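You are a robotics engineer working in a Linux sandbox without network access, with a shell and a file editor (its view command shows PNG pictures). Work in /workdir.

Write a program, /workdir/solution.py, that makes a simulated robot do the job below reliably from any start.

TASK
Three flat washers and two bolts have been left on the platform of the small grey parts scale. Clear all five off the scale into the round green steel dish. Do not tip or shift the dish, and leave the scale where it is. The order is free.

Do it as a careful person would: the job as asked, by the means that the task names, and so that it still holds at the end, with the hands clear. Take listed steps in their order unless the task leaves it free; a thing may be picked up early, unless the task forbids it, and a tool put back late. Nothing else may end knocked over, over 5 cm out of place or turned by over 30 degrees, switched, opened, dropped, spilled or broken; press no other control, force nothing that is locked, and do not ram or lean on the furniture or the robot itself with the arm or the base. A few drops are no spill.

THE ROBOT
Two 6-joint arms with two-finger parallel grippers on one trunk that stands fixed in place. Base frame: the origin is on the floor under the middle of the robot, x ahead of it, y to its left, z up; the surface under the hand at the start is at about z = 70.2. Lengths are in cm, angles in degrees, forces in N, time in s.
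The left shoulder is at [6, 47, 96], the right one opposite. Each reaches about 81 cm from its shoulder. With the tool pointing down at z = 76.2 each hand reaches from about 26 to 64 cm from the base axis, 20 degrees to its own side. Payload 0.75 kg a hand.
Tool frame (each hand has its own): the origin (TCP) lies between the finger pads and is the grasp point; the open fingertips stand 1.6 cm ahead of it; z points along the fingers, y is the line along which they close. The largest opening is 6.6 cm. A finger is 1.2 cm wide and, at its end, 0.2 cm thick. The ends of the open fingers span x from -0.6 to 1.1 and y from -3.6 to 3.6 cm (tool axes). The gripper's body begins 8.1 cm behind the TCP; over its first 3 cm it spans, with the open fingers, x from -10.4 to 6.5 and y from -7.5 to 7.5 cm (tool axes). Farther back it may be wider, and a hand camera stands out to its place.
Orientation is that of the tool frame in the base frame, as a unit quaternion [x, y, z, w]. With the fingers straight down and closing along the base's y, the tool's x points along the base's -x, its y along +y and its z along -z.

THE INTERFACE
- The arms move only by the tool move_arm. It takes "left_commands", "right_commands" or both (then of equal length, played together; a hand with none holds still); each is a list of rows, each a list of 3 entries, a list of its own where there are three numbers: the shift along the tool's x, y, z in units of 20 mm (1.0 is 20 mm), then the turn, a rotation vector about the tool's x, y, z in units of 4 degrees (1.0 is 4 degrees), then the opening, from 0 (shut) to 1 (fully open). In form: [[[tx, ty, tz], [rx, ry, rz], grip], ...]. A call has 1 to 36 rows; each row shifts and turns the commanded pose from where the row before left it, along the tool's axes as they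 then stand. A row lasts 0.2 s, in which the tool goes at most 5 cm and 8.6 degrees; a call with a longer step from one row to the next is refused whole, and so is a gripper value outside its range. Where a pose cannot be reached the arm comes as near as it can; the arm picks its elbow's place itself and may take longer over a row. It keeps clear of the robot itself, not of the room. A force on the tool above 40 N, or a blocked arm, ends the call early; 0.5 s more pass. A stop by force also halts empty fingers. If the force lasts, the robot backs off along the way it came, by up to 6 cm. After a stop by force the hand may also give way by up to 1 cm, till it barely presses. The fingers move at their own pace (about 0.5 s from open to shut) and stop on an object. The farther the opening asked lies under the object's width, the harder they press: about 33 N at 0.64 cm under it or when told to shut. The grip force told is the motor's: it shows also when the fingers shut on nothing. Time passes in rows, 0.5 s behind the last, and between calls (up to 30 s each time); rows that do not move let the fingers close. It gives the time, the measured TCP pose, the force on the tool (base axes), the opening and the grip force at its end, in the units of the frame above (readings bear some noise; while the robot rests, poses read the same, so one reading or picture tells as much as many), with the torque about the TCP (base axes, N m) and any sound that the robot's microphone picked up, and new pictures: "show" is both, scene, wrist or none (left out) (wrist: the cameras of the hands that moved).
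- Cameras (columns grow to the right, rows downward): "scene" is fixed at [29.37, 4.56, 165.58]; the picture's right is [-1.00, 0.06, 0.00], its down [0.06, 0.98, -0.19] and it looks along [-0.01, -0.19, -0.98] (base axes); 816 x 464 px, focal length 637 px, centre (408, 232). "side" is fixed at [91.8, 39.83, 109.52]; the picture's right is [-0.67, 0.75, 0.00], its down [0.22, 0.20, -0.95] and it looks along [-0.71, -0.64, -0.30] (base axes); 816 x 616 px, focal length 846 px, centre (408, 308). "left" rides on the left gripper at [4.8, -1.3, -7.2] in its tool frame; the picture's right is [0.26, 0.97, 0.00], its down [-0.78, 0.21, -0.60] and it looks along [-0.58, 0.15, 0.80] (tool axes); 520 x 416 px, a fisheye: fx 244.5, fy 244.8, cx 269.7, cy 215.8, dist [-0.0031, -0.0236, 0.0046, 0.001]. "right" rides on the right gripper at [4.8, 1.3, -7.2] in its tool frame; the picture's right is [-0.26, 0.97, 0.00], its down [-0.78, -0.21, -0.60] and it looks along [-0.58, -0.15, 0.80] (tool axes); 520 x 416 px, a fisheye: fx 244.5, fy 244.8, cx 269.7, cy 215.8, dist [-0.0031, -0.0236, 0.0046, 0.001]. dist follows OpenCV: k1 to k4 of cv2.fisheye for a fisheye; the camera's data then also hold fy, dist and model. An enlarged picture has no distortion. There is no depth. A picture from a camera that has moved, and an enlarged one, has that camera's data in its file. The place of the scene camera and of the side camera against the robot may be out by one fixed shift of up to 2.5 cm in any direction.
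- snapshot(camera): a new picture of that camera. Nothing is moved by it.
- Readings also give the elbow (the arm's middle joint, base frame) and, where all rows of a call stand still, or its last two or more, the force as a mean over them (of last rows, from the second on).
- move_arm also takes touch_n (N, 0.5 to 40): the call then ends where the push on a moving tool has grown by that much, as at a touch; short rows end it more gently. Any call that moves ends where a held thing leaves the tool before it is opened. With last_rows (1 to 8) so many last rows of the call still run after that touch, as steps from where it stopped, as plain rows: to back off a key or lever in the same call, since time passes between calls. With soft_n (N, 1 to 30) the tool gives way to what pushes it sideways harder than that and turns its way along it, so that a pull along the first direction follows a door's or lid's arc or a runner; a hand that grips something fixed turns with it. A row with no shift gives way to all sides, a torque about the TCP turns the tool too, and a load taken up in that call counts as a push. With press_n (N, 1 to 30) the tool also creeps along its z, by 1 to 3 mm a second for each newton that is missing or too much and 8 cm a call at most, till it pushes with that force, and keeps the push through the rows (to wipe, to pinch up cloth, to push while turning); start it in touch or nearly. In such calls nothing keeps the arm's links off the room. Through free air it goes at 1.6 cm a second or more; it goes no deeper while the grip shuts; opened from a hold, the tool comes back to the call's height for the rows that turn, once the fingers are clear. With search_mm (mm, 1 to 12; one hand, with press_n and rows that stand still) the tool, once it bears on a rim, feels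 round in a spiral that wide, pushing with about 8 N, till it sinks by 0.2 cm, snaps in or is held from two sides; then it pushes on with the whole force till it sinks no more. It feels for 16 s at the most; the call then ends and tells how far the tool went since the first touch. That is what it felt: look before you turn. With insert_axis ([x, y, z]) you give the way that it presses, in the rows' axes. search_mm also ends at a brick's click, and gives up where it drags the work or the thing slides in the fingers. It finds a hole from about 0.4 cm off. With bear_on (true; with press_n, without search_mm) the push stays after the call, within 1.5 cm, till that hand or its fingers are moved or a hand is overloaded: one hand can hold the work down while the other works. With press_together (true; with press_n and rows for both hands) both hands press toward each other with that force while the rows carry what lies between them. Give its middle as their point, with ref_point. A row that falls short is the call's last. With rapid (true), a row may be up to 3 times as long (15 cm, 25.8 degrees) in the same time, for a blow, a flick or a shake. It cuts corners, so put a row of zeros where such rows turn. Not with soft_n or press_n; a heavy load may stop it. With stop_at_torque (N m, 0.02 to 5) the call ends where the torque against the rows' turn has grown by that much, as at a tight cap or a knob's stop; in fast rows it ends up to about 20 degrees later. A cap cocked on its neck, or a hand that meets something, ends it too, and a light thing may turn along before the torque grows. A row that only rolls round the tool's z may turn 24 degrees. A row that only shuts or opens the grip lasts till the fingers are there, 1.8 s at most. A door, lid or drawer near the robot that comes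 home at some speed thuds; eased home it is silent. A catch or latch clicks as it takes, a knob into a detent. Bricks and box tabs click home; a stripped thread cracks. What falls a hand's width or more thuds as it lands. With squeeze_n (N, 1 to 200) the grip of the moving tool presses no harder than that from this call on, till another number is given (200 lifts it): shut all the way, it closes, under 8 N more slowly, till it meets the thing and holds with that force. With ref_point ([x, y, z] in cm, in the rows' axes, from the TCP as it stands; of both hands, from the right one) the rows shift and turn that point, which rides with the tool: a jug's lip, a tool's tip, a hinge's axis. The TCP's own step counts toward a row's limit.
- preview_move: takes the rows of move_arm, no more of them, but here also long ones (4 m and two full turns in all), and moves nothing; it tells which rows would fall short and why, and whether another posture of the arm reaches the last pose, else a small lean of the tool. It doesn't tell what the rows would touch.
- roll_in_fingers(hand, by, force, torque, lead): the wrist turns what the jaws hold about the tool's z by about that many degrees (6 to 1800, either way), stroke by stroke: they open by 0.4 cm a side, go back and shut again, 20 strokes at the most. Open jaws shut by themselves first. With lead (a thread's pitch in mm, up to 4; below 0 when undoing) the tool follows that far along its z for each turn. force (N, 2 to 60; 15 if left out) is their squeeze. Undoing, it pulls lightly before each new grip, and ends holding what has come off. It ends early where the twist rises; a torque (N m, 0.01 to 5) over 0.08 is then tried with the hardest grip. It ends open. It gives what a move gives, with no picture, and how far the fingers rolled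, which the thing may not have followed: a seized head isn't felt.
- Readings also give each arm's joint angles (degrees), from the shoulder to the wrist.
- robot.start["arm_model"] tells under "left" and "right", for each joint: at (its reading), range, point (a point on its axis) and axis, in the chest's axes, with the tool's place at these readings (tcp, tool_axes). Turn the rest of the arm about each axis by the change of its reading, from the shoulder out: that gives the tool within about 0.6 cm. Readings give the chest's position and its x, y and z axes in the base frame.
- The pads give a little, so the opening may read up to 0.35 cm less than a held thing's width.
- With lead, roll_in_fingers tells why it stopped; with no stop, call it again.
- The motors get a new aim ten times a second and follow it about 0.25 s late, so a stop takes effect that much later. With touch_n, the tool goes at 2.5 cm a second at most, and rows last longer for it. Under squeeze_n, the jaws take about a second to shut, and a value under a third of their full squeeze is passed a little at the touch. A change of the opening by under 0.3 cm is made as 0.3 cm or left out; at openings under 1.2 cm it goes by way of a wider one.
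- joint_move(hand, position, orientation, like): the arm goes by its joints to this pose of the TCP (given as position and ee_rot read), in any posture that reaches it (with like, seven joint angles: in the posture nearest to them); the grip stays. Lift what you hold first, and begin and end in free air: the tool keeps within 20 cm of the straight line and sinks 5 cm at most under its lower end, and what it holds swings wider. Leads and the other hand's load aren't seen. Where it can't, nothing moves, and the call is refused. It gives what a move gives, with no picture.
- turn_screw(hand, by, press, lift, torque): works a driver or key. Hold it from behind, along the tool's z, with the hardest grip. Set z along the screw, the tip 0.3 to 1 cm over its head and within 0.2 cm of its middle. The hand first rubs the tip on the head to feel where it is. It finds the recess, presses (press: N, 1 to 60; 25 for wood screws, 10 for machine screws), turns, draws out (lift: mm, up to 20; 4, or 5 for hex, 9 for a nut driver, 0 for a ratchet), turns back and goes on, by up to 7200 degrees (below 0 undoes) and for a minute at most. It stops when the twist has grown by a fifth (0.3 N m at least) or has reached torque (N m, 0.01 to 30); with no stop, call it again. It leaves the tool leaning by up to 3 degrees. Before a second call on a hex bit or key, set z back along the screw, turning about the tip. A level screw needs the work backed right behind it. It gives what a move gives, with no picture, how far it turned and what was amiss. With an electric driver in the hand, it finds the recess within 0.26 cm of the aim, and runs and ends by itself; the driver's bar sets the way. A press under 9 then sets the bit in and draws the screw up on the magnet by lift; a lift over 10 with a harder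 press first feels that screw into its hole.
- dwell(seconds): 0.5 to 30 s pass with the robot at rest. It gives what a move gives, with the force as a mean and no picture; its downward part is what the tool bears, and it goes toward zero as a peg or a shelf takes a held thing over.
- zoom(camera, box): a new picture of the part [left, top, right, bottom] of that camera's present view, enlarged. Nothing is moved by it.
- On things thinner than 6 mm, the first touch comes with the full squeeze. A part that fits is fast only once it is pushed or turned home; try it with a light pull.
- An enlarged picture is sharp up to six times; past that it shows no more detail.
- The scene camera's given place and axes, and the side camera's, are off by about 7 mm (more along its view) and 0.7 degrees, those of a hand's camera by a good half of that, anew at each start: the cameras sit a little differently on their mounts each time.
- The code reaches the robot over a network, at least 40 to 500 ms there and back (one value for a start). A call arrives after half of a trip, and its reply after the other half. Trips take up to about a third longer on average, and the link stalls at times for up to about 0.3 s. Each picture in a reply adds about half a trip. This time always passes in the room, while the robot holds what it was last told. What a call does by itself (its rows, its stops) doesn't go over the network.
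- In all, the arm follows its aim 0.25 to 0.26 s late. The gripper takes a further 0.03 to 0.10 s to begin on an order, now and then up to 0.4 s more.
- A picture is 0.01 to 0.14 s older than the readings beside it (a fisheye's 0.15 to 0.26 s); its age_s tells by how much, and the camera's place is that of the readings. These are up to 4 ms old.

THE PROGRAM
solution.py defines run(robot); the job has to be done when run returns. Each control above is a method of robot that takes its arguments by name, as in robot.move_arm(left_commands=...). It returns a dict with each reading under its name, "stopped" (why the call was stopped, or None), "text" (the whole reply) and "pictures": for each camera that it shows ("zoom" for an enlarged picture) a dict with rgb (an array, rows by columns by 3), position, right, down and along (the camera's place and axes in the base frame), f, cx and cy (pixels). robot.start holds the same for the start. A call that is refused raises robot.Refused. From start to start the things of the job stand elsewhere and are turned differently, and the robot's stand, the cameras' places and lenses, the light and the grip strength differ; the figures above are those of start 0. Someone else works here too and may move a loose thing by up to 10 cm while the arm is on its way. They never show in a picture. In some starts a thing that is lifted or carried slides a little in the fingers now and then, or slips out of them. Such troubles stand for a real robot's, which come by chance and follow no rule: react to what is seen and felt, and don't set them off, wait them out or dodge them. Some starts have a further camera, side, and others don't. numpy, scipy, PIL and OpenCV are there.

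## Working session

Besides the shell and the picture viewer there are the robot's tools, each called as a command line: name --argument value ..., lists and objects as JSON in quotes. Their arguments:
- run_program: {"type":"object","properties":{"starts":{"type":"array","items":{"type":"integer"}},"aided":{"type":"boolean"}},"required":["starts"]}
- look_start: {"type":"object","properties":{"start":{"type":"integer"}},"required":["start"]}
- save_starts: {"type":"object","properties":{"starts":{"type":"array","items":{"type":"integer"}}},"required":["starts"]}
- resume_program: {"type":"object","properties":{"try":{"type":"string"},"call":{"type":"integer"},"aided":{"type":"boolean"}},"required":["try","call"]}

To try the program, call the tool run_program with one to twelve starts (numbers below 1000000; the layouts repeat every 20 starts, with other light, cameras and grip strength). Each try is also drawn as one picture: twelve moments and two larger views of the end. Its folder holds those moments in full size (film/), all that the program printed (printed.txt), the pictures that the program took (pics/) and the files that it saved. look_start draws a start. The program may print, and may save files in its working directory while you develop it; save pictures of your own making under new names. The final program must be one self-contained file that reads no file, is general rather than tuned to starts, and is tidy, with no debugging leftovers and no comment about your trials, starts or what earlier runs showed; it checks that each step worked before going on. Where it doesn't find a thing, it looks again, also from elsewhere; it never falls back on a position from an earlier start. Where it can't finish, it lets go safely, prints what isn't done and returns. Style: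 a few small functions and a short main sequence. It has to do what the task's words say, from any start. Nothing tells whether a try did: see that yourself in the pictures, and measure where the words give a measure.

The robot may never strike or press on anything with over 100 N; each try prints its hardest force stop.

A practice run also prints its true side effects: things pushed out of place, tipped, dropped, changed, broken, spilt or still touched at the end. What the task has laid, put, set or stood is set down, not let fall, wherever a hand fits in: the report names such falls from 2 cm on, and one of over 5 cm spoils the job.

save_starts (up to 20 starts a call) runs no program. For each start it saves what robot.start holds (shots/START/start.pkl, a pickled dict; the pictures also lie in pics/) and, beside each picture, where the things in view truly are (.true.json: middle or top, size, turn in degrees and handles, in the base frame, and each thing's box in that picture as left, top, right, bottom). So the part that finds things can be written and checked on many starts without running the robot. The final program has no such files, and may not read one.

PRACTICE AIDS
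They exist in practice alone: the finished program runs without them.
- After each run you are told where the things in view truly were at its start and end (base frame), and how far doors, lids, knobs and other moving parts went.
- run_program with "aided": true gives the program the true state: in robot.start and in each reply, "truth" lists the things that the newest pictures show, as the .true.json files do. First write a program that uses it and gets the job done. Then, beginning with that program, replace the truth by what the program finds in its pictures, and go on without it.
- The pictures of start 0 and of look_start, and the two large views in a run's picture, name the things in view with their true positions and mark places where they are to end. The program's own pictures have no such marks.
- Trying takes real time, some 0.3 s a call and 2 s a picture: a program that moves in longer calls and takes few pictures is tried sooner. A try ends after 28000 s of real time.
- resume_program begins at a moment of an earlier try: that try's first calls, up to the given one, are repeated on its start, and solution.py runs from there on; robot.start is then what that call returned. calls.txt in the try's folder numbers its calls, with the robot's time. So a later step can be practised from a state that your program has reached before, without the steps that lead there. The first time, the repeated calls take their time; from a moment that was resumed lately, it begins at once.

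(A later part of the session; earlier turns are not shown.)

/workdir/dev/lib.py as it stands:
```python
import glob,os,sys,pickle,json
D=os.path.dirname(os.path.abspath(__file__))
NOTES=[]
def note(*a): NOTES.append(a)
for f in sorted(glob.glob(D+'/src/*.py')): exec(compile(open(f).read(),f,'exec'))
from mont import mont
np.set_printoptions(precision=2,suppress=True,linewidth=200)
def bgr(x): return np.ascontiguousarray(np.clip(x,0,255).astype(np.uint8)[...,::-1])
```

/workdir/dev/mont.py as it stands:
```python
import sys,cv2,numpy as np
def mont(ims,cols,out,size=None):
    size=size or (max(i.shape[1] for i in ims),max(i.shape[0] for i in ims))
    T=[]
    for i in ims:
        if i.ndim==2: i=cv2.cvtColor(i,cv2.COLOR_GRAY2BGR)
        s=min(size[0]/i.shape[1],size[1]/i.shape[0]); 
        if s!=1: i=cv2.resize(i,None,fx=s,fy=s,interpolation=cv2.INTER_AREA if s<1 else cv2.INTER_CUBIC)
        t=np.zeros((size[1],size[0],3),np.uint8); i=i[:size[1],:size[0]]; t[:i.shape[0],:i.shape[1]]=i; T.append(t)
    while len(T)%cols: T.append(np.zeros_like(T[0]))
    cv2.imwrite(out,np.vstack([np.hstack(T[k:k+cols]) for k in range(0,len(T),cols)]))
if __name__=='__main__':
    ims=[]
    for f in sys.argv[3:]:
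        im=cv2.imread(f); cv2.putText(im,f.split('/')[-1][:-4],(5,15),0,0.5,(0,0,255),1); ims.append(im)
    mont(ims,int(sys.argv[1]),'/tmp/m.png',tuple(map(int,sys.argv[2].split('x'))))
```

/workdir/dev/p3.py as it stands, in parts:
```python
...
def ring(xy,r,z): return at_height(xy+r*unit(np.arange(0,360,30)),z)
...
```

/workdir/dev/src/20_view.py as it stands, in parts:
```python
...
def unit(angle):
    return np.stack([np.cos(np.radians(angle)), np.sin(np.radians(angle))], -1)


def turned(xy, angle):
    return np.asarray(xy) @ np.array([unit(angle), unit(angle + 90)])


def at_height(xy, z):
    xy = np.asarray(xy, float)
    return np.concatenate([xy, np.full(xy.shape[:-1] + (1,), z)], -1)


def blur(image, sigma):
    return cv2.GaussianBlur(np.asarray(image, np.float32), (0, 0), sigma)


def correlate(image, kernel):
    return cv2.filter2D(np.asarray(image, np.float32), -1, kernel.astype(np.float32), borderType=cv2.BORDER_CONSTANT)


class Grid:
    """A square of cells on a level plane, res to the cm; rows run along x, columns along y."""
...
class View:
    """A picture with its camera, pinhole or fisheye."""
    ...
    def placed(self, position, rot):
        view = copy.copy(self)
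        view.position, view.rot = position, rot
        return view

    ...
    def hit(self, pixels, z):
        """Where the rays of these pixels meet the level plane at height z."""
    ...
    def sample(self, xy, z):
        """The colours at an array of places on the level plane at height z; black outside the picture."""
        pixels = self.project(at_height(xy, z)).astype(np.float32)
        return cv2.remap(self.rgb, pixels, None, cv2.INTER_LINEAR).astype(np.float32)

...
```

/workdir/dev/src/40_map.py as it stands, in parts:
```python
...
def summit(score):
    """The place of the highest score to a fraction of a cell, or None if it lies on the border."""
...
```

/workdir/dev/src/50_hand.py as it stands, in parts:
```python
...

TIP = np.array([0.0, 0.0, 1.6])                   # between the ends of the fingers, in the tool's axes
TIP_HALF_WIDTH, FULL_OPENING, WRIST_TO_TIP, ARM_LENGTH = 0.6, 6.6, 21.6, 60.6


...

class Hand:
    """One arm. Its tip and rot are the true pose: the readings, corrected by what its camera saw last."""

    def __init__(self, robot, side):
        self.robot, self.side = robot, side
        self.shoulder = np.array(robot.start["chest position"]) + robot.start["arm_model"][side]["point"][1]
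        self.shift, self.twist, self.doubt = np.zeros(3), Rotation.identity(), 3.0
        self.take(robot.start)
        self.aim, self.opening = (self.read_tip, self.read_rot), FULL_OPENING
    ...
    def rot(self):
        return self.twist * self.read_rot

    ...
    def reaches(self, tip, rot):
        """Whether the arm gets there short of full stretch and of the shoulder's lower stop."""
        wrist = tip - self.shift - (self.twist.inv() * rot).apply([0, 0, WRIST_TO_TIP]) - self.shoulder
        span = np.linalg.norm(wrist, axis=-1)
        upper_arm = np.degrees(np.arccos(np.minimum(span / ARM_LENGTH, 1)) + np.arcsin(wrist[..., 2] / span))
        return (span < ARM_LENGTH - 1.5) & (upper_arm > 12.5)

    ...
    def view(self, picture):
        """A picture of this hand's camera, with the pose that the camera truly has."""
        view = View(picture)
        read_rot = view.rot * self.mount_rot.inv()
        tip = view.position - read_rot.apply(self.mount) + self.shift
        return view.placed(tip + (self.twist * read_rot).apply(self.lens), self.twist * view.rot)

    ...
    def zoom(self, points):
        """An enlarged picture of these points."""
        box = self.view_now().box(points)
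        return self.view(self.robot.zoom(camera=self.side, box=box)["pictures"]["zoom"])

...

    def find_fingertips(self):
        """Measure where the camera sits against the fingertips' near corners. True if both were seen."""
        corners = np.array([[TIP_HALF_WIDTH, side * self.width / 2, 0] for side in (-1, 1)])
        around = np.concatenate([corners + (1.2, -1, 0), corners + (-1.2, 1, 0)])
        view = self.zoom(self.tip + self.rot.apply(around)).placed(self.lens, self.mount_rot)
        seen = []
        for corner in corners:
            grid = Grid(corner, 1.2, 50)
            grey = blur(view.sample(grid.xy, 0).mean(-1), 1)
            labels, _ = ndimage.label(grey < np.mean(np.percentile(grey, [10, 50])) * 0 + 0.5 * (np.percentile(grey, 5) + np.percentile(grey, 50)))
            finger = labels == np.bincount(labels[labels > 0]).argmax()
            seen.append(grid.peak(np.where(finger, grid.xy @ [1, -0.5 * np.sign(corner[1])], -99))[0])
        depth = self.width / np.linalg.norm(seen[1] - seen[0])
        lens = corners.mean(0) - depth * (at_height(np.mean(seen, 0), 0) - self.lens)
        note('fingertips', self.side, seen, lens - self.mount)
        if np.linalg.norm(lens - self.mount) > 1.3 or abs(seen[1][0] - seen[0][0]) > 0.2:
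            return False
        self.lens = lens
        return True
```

```bash
cd /workdir; grep -v -e "locate" runs/006_start14/notes.txt | cut -c1-260 | sed -n 1,32p; for s in 14 19 2; do echo; grep -E "k |fingertips|TARGET|touch|LIFTED|STOP|few" runs/006_start$s/notes.txt | cut -c1-200; done; grep preview runs/006_start19/notes.txt | cut -c1-420 | tail -6
```

```text
[1] play l tip [ 35.25  22.52 100.57] lag [ 0.01 -0.01  0.01] w 6.60 Fz -3.50
[2] play l tip [30.99 46.88 98.89] lag [-0.01 -0.12 -0.1 ] w 6.60 Fz 5.00
[3] play r tip [ 33.68 -10.92 101.94] lag [ 0.03 -0.01 -0.06] w 6.60 Fz 3.60
[4] play r tip [ 30.99 -47.05  98.79] lag [-0.01 -0.05 -0.2 ] w 6.60 Fz 3.90
[5] spot_scale 1.80
[5] spot_dish 1.00
[6] k 1.01
[6] spot_dish 1.00
[8] play l tip [52.42  5.26 91.28] lag [0.08 0.23 0.15] w 4.99 Fz -5.80
[9] fingertips left [array([ 1.8 , -3.56]), array([1.8 , 2.52])] [-1.75  0.64  1.58]
[10] found itself left [ 0.6  -1.12  0.01] [ 2.25 -0.83 -2.76]
[11] TARGET washer left [56.84  9.71] -36.26 9
[12] play l tip [56.93  9.45 80.18] lag [-0.14 -0.1   0.09] w 3.80 Fz 0.30
[13] found itself left [ 0.68 -1.15 -0.13] [ 2.41 -0.36 -2.92]
[15] play l tip [57.13  9.4  75.93] lag [ 0.07 -0.15  0.34] w 3.80 Fz 2.90
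[17] play l tip [57.01  9.52 73.31] lag [ 0.01 -0.17  0.55] w 3.80 Fz 5.20
[19] play l tip [56.93  9.59 72.16] lag [-0.12 -0.13  0.62] w 3.80 Fz 8.30
[20] play l tip [57.02  9.51 72.16] lag [-0.03 -0.21  1.02] w 3.80 Fz 11.30
[20] touch [-0.04 -0.04  0.07] [ 0.04 -0.05 -0.21]
[22] play l tip [57.13  9.25 72.24] lag [ 0.08 -0.47  1.1 ] w 0.00 Fz 10.20
[24] play l tip [56.25  9.92 74.41] lag [-0.81  0.38 -2.69] w 0.00 Fz -8.50
[24] LIFTED washer 0.00
[26] play l tip [31.56 13.66 76.74] lag [ 0.12  0.26 -0.76] w 0.00 Fz -6.90
[27] preview 0 9 [25.43 13.4 ] {'stopped': None, 'text': "left hand would fall short: row 4 (row 4: the arm would meet the robot's body; short by 1.0 cm and 3.0 degrees; no clear posture reaches the last pose from here; it does with the tool turned by [-8.0, 1
[28] preview 30 9 [25.43 13.4 ] {'stopped': None, 'text': "left hand would fall short: row 8 (row 8: the arm would meet the robot's body; short by 0.8 cm and 5.0 degrees; no clear posture reaches the last pose from here; it does with the tool turned by [-1.0, 
[29] preview 60 9 [25.43 13.4 ] {'stopped': None, 'text': 'every row is in reach', 'every row is in reach': ''}
[30] play l tip [25.96 13.2  76.25] lag [ 0.52 -0.2   0.25] w 0.00 Fz -0.10
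[31] found itself left [ 0.43 -1.04 -0.17] [ 1.22 -0.05 -4.45]
[33] play l tip [25.6  13.65 72.42] lag [0.16 0.24 0.42] w 0.00 Fz 6.50
[34] play l tip [25.5  13.39 71.35] lag [0.23 0.23 0.36] w 0.00 Fz 6.20
[35] play l tip [25.53 13.31 71.32] lag [0.26 0.15 0.33] w 0.99 Fz 6.00
[36] play l tip [25.15 13.97 80.09] lag [-0.28  0.56 -0.91] w 0.99 Fz -9.30

[6] k 1.01
[9] fingertips left [array([ 1.8 , -3.56]), array([1.8 , 2.52])] [-1.75  0.64  1.58]
[11] TARGET washer left [56.84  9.71] -36.26 9
[20] touch [-0.04 -0.04  0.07] [ 0.04 -0.05 -0.21]
[24] LIFTED washer 0.00
[37] TARGET washer left [53.86  5.7 ] -40.80 10
[46] touch [-0.01 -0.08  0.  ] [-0.02 -0.03 -0.57]
[50] STOPPED stopped in row 7 (left hand): the held thing left the tool; the commanded pose is now the measured one
[50] LIFTED washer 0.00
[63] TARGET bolt left [61.86  4.72] -36.81 33
[72] touch [ 0.19 -0.16  0.36] [-0.4  -0.45 -0.06]
[76] LIFTED bolt 0.83

[6] k 1.01
[9] fingertips left [array([ 1.8 , -3.54]), array([1.8 , 2.52])] [-1.72  0.65  1.55]
[11] TARGET washer left [50.21  3.54] -44.51 8
[21] touch [-0.02  0.07 -0.58] [-0.08  0.01  0.42]
[25] LIFTED washer 0.00
[38] TARGET washer left [45.39  2.08] -48.75 2
[48] touch [-0.18  0.05 -0.63] [ 0.23  0.33 -0.03]
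[52] LIFTED washer 0.00
[65] TARGET bolt left [51.26 -3.47] -72.41 30
[74] touch [ 0.16 -0.16  0.1 ] [ 0.09 -0.38 -0.16]
[78] LIFTED bolt 0.87

[6] k 1.01
[9] fingertips right [array([ 0.8, -2.6]), array([1.8, 3.4])] [-1.34 -0.55  1.56]
[11] TARGET washer right [44.38 -9.66] 44.21 0
[21] touch [-0.07 -0.14 -0.19] [-0.24  0.25  0.09]
[25] LIFTED washer 2.27
[38] TARGET washer right [ 45.21 -14.56] 39.60 0
[47] touch [-0.13 -0.08 -0.2 ] [-0.12  0.39  0.07]
[51] LIFTED washer 2.29
[64] TARGET bolt right [51.38 -9.32] 10.35 2
[73] touch [-0.07  0.09 -0.16] [-0.11 -0.1   0.15]
[77] LIFTED bolt 0.85
[84] locate few 2.05 18
[55] preview 0 2 [23.37 -0.67] {'stopped': None, 'text': 'every row is in reach', 'every row is in reach': ''}
[56] preview 30 2 [23.37 -0.67] {'stopped': None, 'text': 'every row is in reach', 'every row is in reach': ''}
[57] preview 60 2 [23.37 -0.67] {'stopped': None, 'text': 'every row is in reach', 'every row is in reach': ''}
[81] preview 0 30 [23.37 -0.67] {'stopped': None, 'text': "left hand would fall short: row 3 (row 3: the arm would meet the robot's body; short by 1.1 cm and 0.0 degrees; no clear posture reaches the last pose from here; it does with the tool turned by [-4.0, 13.0, -7.0] degrees about the base axes)", 'left hand would fall short': "row 3 (row 3: the arm would meet the robot's body; short by 1.1 cm and 0.0 degrees; no
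[82] preview 30 30 [23.37 -0.67] {'stopped': None, 'text': 'every row is in reach', 'every row is in reach': ''}
[83] preview 60 30 [23.37 -0.67] {'stopped': None, 'text': 'every row is in reach', 'every row is in reach': ''}
```

```bash
cd /workdir; cat >> dev/lib.py <<'E'
def load(run):
    L,V=pickle.load(open(run+'/log.pkl','rb')); out=[]
    for tag,i,d,more in V:
        v=View.__new__(View); v.__dict__.update(d); out.append((tag,i,v,more))
    return L,out
def lab(im,t): cv2.putText(im,str(t),(4,16),0,0.55,(0,0,255),1,cv2.LINE_AA); return im
E
cat > /tmp/a.py <<'E'
import sys; sys.path.insert(0,'dev')
from lib import *
ims=[]
for s in (14,19):
    L,V=load(f'runs/006_start{s}')
    ims+=[lab(bgr(v.rgb),f'{s} {t} {i}') for t,i,v,m in V if t in('washer0','closed','overview','bolt0')][:8]
mont(ims,4,'/tmp/m.png',(390,330))
E
python3 /tmp/a.py
```

```text
(no output)
```

View /tmp/m.png

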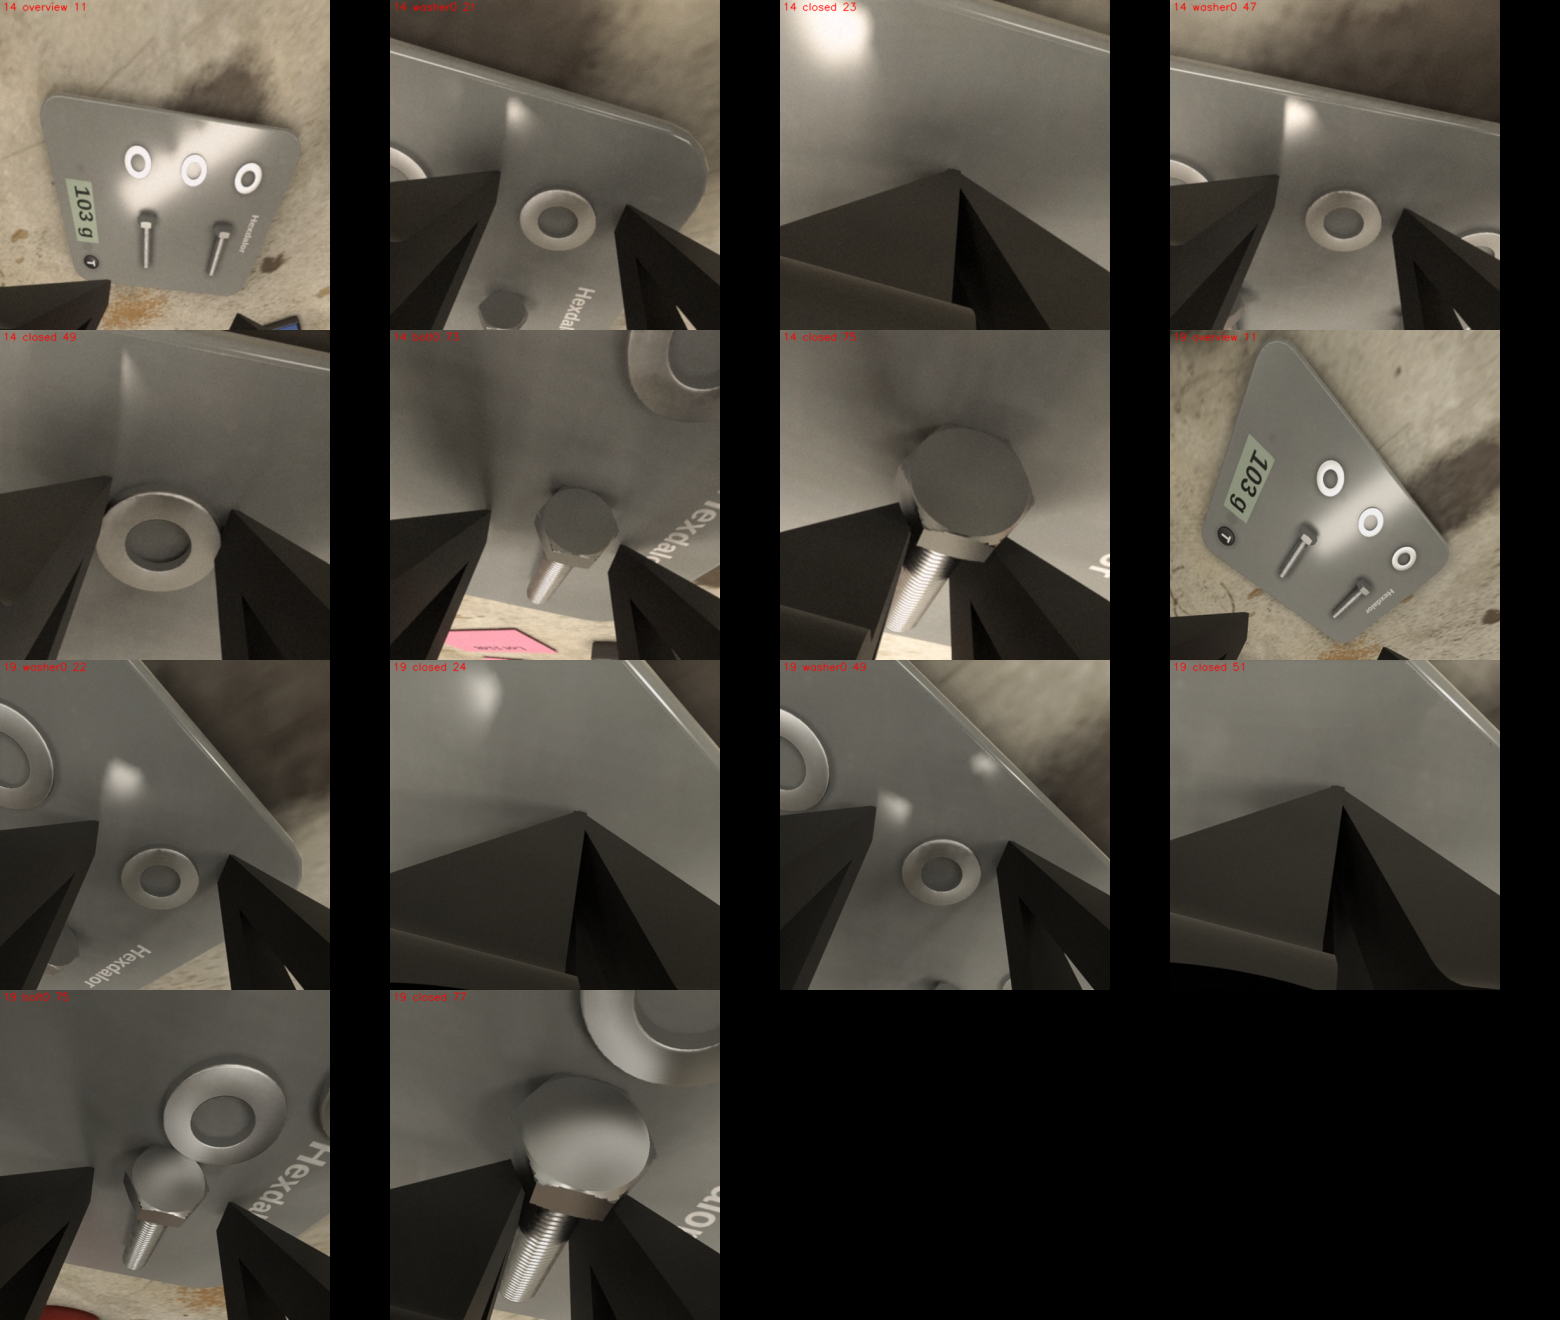

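```bash
cd /workdir; cat > /tmp/a.py <<'E'
import sys; sys.path.insert(0,'dev')
from lib import *
ims=[]
for s,side in ((14,'left'),(19,'left'),(2,'right')):
    L,V=load(f'runs/006_start{s}')
    class R: start=L[0][2]
    h=Hand(R,side)
    for t,i,v,m in [x for x in V if x[0] in('washer1.0','washer0')][:2]:
        g=Grid((0,0),3,65); im=bgr(v.placed(h.mount,h.mount_rot).sample(g.xy*[-1,1],0)*1.6)
        for x in(-.6,.6):
            for y in(-1.9,1.9): cv2.drawMarker(im,(int(195+y*65),int(195-x*65)),(0,0,255),0,8)
        ims.append(lab(im,f'{s} {t}'))
mont(ims,3,'/tmp/m.png',(520,520))
E
python3 /tmp/a.py
```

```text
(no output)
```

View /tmp/m.png

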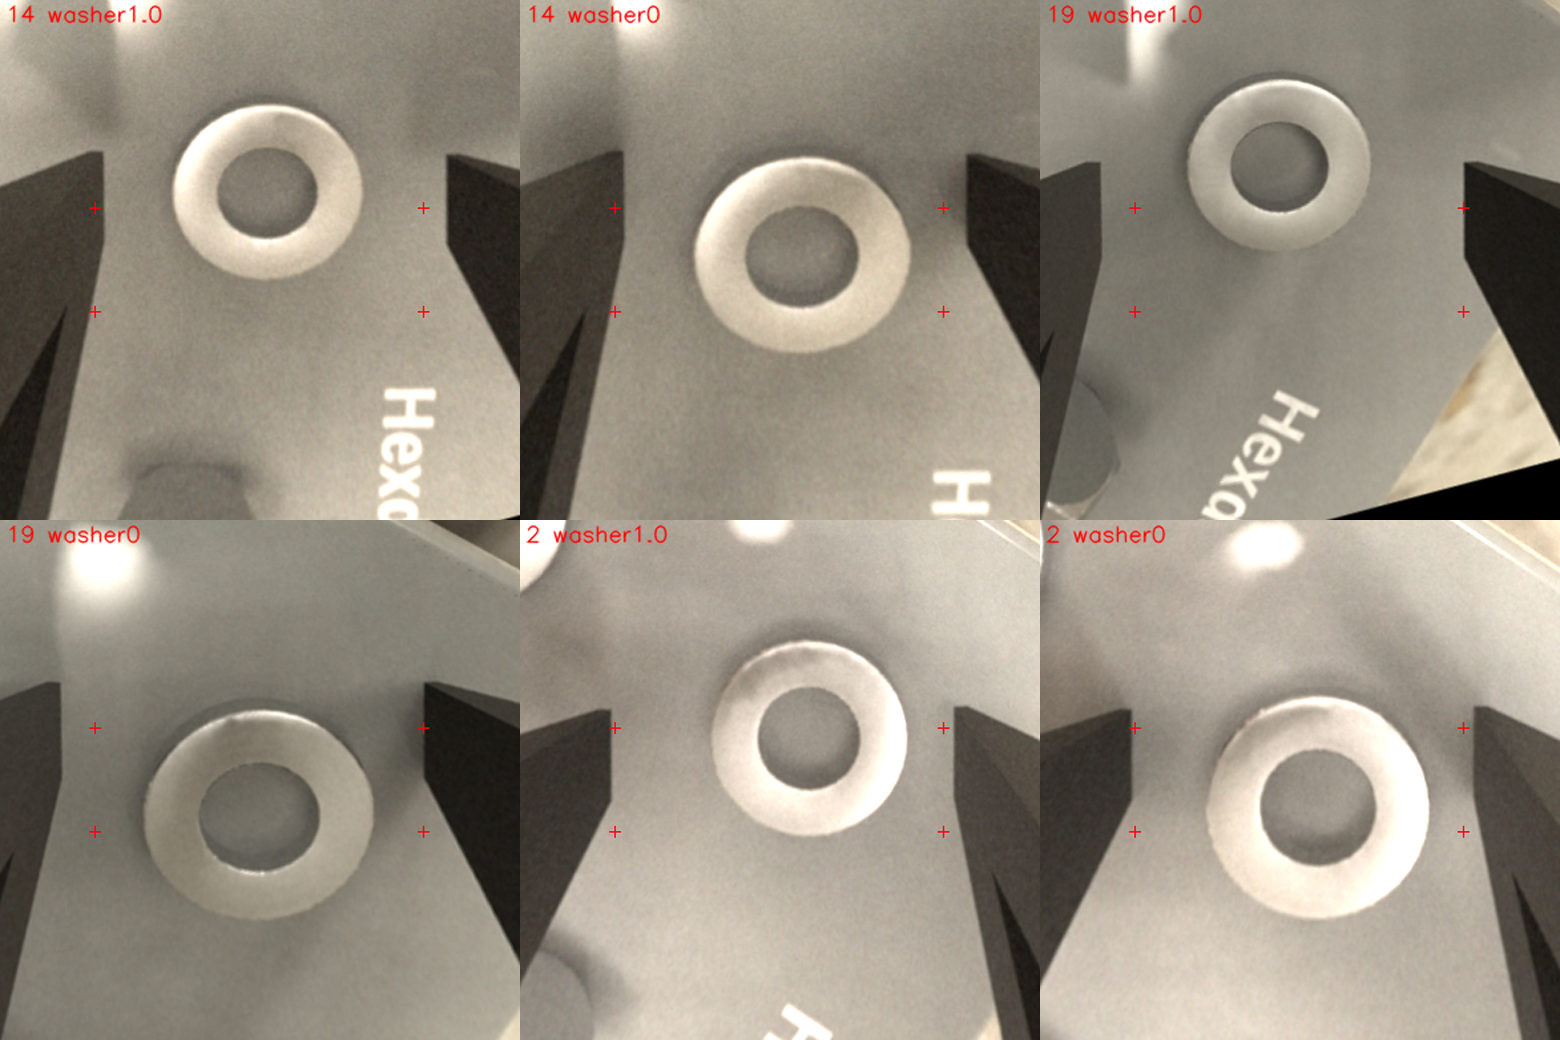

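```bash
cd /workdir; cat > /tmp/a.py <<'E'
import sys; sys.path.insert(0,'dev')
from lib import *
def corner(view,guess):
    side=np.sign(guess[1])
    grid,patch=Grid(guess,1.8,50),Grid((0,0),0.7,50).xy*[1,side]
    finger=(patch[...,1]>=0)&(patch[...,0]<=-0.38*np.maximum(patch[...,1]-0.15,0))
    shade=np.log(view.sample(grid.xy,0).mean(-1)+8)
    outline=blur(finger,5)-blur(finger,1)
    sc=cv2.matchTemplate(shade-blur(shade,5),outline,cv2.TM_CCOEFF_NORMED)
    b=summit(sc)
    return (guess+(b-55)/50 if b is not None else np.array([np.nan]*2)),sc.max()
A={'left':[],'right':[]}
for i in range(60):
    s=pickle.load(open(f'shots/{i}/start.pkl','rb'))
    class R: start=s
    for side in A:
        h=Hand(R,side); v=View(s['pictures'][side]).placed(h.mount,h.mount_rot)
        (a,sa),(b,sb)=[corner(v,np.array([1.0,k*3.4])) for k in(-1,1)]
        A[side].append([*(a+b)/2,b[1]-a[1],b[0]-a[0],min(sa,sb)])
for k,a in A.items(): a=np.array(a); print(k,np.nanmedian(a,0),np.nanstd(a,0),np.nanmin(a,0),np.nanmax(a,0),np.isnan(a[:,0]).sum())
for s,side in ((14,'left'),(19,'left'),(2,'right')):
    L,V=load(f'runs/006_start{s}'); print(s,np.array(A[side][s]))
    class R: start=L[0][2]
    h=Hand(R,side)
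    for t,i,v,m in [x for x in V if x[0] in('washer1.0','washer0','bolt3.5')][::2]:
        v=v.placed(h.mount,h.mount_rot)
        (a,sa),(b,sb)=[corner(v,np.array([1.0,k*2.])) for k in(-1,1)]
        print('  ',t,np.array([*(a+b)/2,b[1]-a[1],b[0]-a[0],min(sa,sb)]))
E
python3 /tmp/a.py
```

```text
left [ 0.91  0.02  6.66 -0.02  0.8 ] [0.32 0.26 0.29 0.04 0.06] [-0.01 -0.47  5.97 -0.1   0.57] [1.43 0.65 7.38 0.07 0.91] 0
right [ 0.88 -0.01  6.55 -0.    0.78] [0.24 0.19 0.27 0.04 0.06] [ 0.45 -0.43  5.99 -0.07  0.54] [1.48 0.43 7.17 0.08 0.88] 0
14 [ 1.21  0.18  6.98 -0.05  0.8 ]
   washer1.0 [ 1.24  0.18  4.   -0.02  0.81]
   washer1.0 [ 1.24  0.18  4.   -0.02  0.79]
   bolt3.5 [ 0.67  0.44  4.52 -1.15  0.34]
19 [ 1.13 -0.21  7.38  0.01  0.75]
   washer1.0 [ 1.14 -0.2   4.23  0.02  0.78]
   washer1.0 [ 1.13 -0.2   4.23  0.01  0.73]
   bolt3.5 [nan nan nan nan  0.]
2 [0.81 0.02 6.98 0.05 0.74]
   washer1.0 [0.83 0.03 3.99 0.01 0.72]
   washer1.0 [0.82 0.03 3.97 0.01 0.89]
   bolt3.5 [0.82 0.03 3.98 0.01 0.92]
```

```bash
cd /workdir; python3 - <<'E'
import re
p='dev/src/50_hand.py'; s=open(p).read()
s=s.replace('''TIP = np.array([0.0, 0.0, 1.6])                   # between the ends of the fingers, in the tool's axes
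TIP_HALF_WIDTH, FULL_OPENING, WRIST_TO_TIP, ARM_LENGTH = 0.6, 6.6, 21.6, 60.6
''','''TIP = np.array([0.4, 0.0, 1.6])                   # between the ends of the fingers, in the tool's axes
WRIST = np.array([0.0, 0.0, -20.0])
TIP_HALF_WIDTH, FULL_OPENING, ARM_LENGTH = 0.5, 6.6, 60.6
''')
s=s.replace("wrist = tip - self.shift - (self.twist.inv() * rot).apply([0, 0, WRIST_TO_TIP]) - self.shoulder","wrist = tip - self.shift + (self.twist.inv() * rot).apply(WRIST - TIP) - self.shoulder")
i=s.index('    def find_fingertips')
s=s[:i]+'''    def find_fingertips(self):
        """Measure where the camera sits against the fingertips' near corners. True if both were seen."""
        corners = np.array([[TIP_HALF_WIDTH, side * self.width / 2] for side in (-1, 1)])
        around = at_height(np.concatenate([ring(corner, 2.0) for corner in corners]), 0)
        view = self.zoom(self.tip + self.rot.apply(around)).placed(self.mount, self.mount_rot)
        seen = [finger_corner(view, corner) for corner in corners]
        note('fingertips', self.side, seen)
        if seen[0] is None or seen[1] is None or abs(seen[1][0] - seen[0][0]) > 0.15:
            return False
        shrink = self.width / np.linalg.norm(seen[1] - seen[0])
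        self.lens = at_height(corners.mean(0), 0) + shrink * (self.mount - at_height(np.mean(seen, 0), 0))
        note('lens', self.lens - self.mount)
        return True


'''
s=s.replace('''class Hand:''','''def finger_corner(view, guess):
    """The inner near corner of a fingertip, in a view that is placed in the tool's axes; None if unclear."""
    grid, patch = Grid(guess, 1.8, 50), Grid((0, 0), 0.7, 50)
    back, out = -patch.xy[..., 0], patch.xy[..., 1] * np.sign(guess[1])
    finger = (out >= 0) & (back >= 0.38 * np.maximum(out - 0.15, 0))
    shade = np.log(view.sample(grid.xy, 0).mean(-1) + 8)
    score = cv2.matchTemplate(shade - blur(shade, 5), blur(finger, 5) - blur(finger, 1), cv2.TM_CCOEFF_NORMED)
    best = summit(score)
    return None if best is None or score.max() < 0.55 else guess + (best - len(score) // 2) / grid.res


class Hand:''')
open(p,'w').write(s)
p='dev/src/20_view.py'; s=open(p).read()
s=s.replace('''def blur(''','''def ring(xy, radius):
    return xy + radius * unit(np.arange(0, 360, 30))


def blur(''')
open(p,'w').write(s)
E
cat > dev/src/45_parts.py <<'E'
# ---------------------------------------------------------------- washers and bolts

WASHER_RADII, WASHER_HEIGHT = (1.2, 0.65), 0.25
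SHANK_RADIUS, SHANK_LENGTH, HEAD_LENGTH, HEAD_RADIUS = 0.5, 5.0, 0.75, 0.92
BOLT_AXIS_HEIGHT = 0.7
PART_RES = 20


@dataclass
class Part:
    kind: str
    xy: np.ndarray                                # a washer's middle, or the middle of a bolt's shank
    z: float                                      # of what it lies on
    score: float
    yaw: float = 0.0                              # from a bolt's head to its point


def edge_field(shade, sigma, floor):
    """Which way edges run, as complex numbers of doubled angle; all edges well over floor count alike."""
    slope = ndimage.gaussian_filter(shade, sigma, order=(1, 0)) + 1j * ndimage.gaussian_filter(shade, sigma, order=(0, 1))
    return slope ** 2 / (np.abs(slope) ** 2 + floor ** 2)


def picture_edges(view, grid, z, sigma):
    rgb = view.sample(grid.xy, z)
    grey = rgb.mean(-1)
    usable = ndimage.minimum_filter(grey > 0.3 * np.median(grey[grey > 0]), 7)
    return edge_field(np.log(grey + 8), sigma, 0.012 / sigma) * usable


def agreement(field, template):
    """How well the edges around each cell follow the template's, from -1 to 1."""
    return correlate(field.real, template.real) + correlate(field.imag, template.imag)


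def peaks(grid, score, least, apart):
    top = (score == ndimage.maximum_filter(score, round(2 * apart * grid.res))) & (score > least)
    return list(zip(*np.nonzero(top)))


def washers_in(view, grid, z):
    patch = Grid((0, 0), 1.5, grid.res).xy @ [1, 1j]
    field = picture_edges(view, grid, z + WASHER_HEIGHT, 1.0)
    circles = [np.exp(-((np.abs(patch) - radius) / 0.05) ** 2) for radius in WASHER_RADII]
    outer, inner = [agreement(field, np.exp(2j * np.angle(patch)) * c / c.sum()) for c in circles]
    score = np.minimum(outer, inner)
    return [Part("washer", grid.xy[cell], z, score[cell]) for cell in peaks(grid, score, 0.3, 1.0)]


def bolt_template(yaw, slant, res):
    """The edges of a lying bolt; slant is how far its picture shifts for each cm of height."""
    patch = Grid((0, 0), 5, res)
    around = unit(np.arange(0, 360, 30))
    ends = -SHANK_LENGTH / 2 + np.array([SHANK_LENGTH, 0, -HEAD_LENGTH])
    masks = []
    for radius, span in ((SHANK_RADIUS, ends[:2]), (HEAD_RADIUS, ends[1:])):
        points = np.array([turned((x, radius * side), yaw) + radius * up * slant for x in span for side, up in around])
        cells = np.round((points[:, ::-1] * res + len(patch.xy) // 2) * 16).astype(np.int32)
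        masks.append(cv2.fillConvexPoly(np.zeros(patch.xy.shape[:2], np.uint8), cv2.convexHull(cells), 1, shift=4))
    shank, head = masks
    outline = edge_field(np.maximum(shank, head).astype(float), 1.0, 0.2)
    along = np.exp(2j * np.radians(yaw + 90))
    flanks = along * shank * (1 - head)
    local = turned(patch.xy, -yaw)
    beyond = along * (np.abs(local[..., 1]) < 0.7) * (local[..., 0] > 2.9) * (local[..., 0] < 4.4)
    return 0.7 * outline / np.abs(outline).sum() + 0.3 * flanks / np.abs(flanks).sum() - 0.2 * beyond / np.abs(beyond).sum()


def bolts_in(view, grid, z):
    field = picture_edges(view, grid, z + BOLT_AXIS_HEIGHT, 1.6)[::2, ::2]
    coarse = Grid(grid.xy.mean((0, 1)), (len(grid.xy) // 2) / grid.res, grid.res / 2)
    slant = (grid.xy.mean((0, 1)) - view.position[:2]) / (view.position[2] - z - BOLT_AXIS_HEIGHT)
    yaws = np.arange(0, 360, 4)
    scores = np.array([agreement(field, bolt_template(yaw, slant, coarse.res)) for yaw in yaws])
    score = scores.max(0)
    return [Part("bolt", coarse.xy[cell], z, score[cell], yaws[scores.argmax(0)[cell]])
            for cell in peaks(coarse, score, 0.2, 1.2)]


E
cat > dev/t_parts.py <<'E'
from lib import *
import time
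ims=[]
for run in sys.argv[1:]:
    L,V=load(run)
    for t,i,v,m in V:
        if t not in('scenezoom','overview','washer8','washer3.5','bolt8','bolt3.5','bolt1.0','washer0'): continue
        T=[x for x in m[0] if x[0] in('washer','bolt') and x[2]>72]
        sc=[x for x in m[0] if x[0]=='parts scale']
        if t in('scenezoom','overview'): g=Grid(sc[0][1],15,20)
        else: g=Grid(v.hit(v.size/2,72),5,20)
        t0=time.time(); P=washers_in(v,g,72)+bolts_in(v,g,72); s=''
        im=bgr(v.sample(g.xy,72.4)*1.3)
        for kind in('washer','bolt'):
            good=[];bad=[0]
            for p in P:
                if p.kind!=kind: continue
                d=min([np.linalg.norm(p.xy-x[1]-(0.4*unit(x[3]) if kind=='bolt' else 0)) for x in T if x[0]==kind]+[9])
                (good if d<1.2 else bad).append(p.score)
                c=((p.xy-g.xy[0,0])*20)[::-1]
                if p.score>.3:
                    if kind=='washer': cv2.circle(im,c.astype(int),24,(0,0,255),1)
                    else: cv2.arrowedLine(im,(c-50*unit(p.yaw)[::-1]).astype(int),(c+50*unit(p.yaw)[::-1]).astype(int),(0,0,255),1)
            s+=f' {kind} {np.array(good)} bad {max(bad):.2f}'
        print(run[-7:],t,i,s); ims.append(lab(im,f'{t} {i}'))
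mont(ims[:36],6,'/tmp/m.png',(260,260))
E
python3 dev/t_parts.py runs/006_start14 runs/006_start19 runs/006_start2
```

```text
start14 scenezoom 6  washer [0.92 0.69 0.47] bad 0.00 bolt [0.8  0.78] bad 0.48
start14 overview 11  washer [0.9  0.81 0.99] bad 0.49 bolt [0.76 0.77] bad 0.57
start14 washer8 14  washer [0.4  0.98] bad 0.33 bolt [] bad 0.40
start14 washer3.5 16  washer [0.44 0.98] bad 0.56 bolt [] bad 0.39
start14 washer0 21  washer [0.94] bad 0.00 bolt [] bad 0.36
start14 washer8 40  washer [0.46 0.97 0.43] bad 0.36 bolt [] bad 0.38
start14 washer3.5 42  washer [0.46 0.97 0.39] bad 0.57 bolt [] bad 0.41
start14 washer0 47  washer [0.92] bad 0.00 bolt [] bad 0.38
start14 bolt8 66  washer [] bad 0.36 bolt [0.73] bad 0.28
start14 bolt3.5 68  washer [] bad 0.00 bolt [0.64] bad 0.24
start14 bolt1.0 70  washer [] bad 0.00 bolt [0.59] bad 0.38
start19 scenezoom 6  washer [0.95 0.99 0.98] bad 0.31 bolt [0.81 0.8 ] bad 0.58
start19 overview 11  washer [0.98 0.93 0.99] bad 0.31 bolt [0.79 0.78] bad 0.58
start19 washer8 14  washer [0.58 0.92] bad 0.43 bolt [] bad 0.31
start19 washer3.5 16  washer [0.53 0.93] bad 0.34 bolt [] bad 0.30
start19 washer0 22  washer [0.3  0.89] bad 0.00 bolt [] bad 0.30
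start19 washer8 41  washer [0.49 0.85] bad 0.00 bolt [] bad 0.49
start19 washer3.5 43  washer [0.51 0.87] bad 0.34 bolt [] bad 0.37
start19 washer0 49  washer [0.35 0.88] bad 0.00 bolt [] bad 0.36
start19 bolt8 68  washer [0.37] bad 0.00 bolt [0.78] bad 0.26
start19 bolt3.5 70  washer [0.84] bad 0.00 bolt [0.69] bad 0.21
start19 bolt1.0 72  washer [0.62] bad 0.30 bolt [0.52] bad 0.27
_start2 scenezoom 6  washer [0.72 0.77 0.83] bad 0.37 bolt [0.72 0.71] bad 0.52
_start2 overview 11  washer [0.99 0.95 0.61] bad 0.47 bolt [0.74 0.74] bad 0.52
_start2 washer8 14  washer [0.84 0.34] bad 0.00 bolt [] bad 0.31
_start2 washer3.5 16  washer [0.79 0.4 ] bad 0.00 bolt [] bad 0.29
_start2 washer0 22  washer [0.89 0.35] bad 0.00 bolt [] bad 0.45
_start2 washer8 41  washer [0.87] bad 0.00 bolt [] bad 0.35
_start2 washer3.5 43  washer [0.8  0.32] bad 0.00 bolt [] bad 0.35
_start2 washer0 48  washer [0.87] bad 0.00 bolt [] bad 0.42
_start2 bolt8 67  washer [] bad 0.31 bolt [0.64] bad 0.60
_start2 bolt3.5 69  washer [] bad 0.00 bolt [0.65] bad 0.32
_start2 bolt1.0 71  washer [] bad 0.00 bolt [0.55] bad 0.29
```

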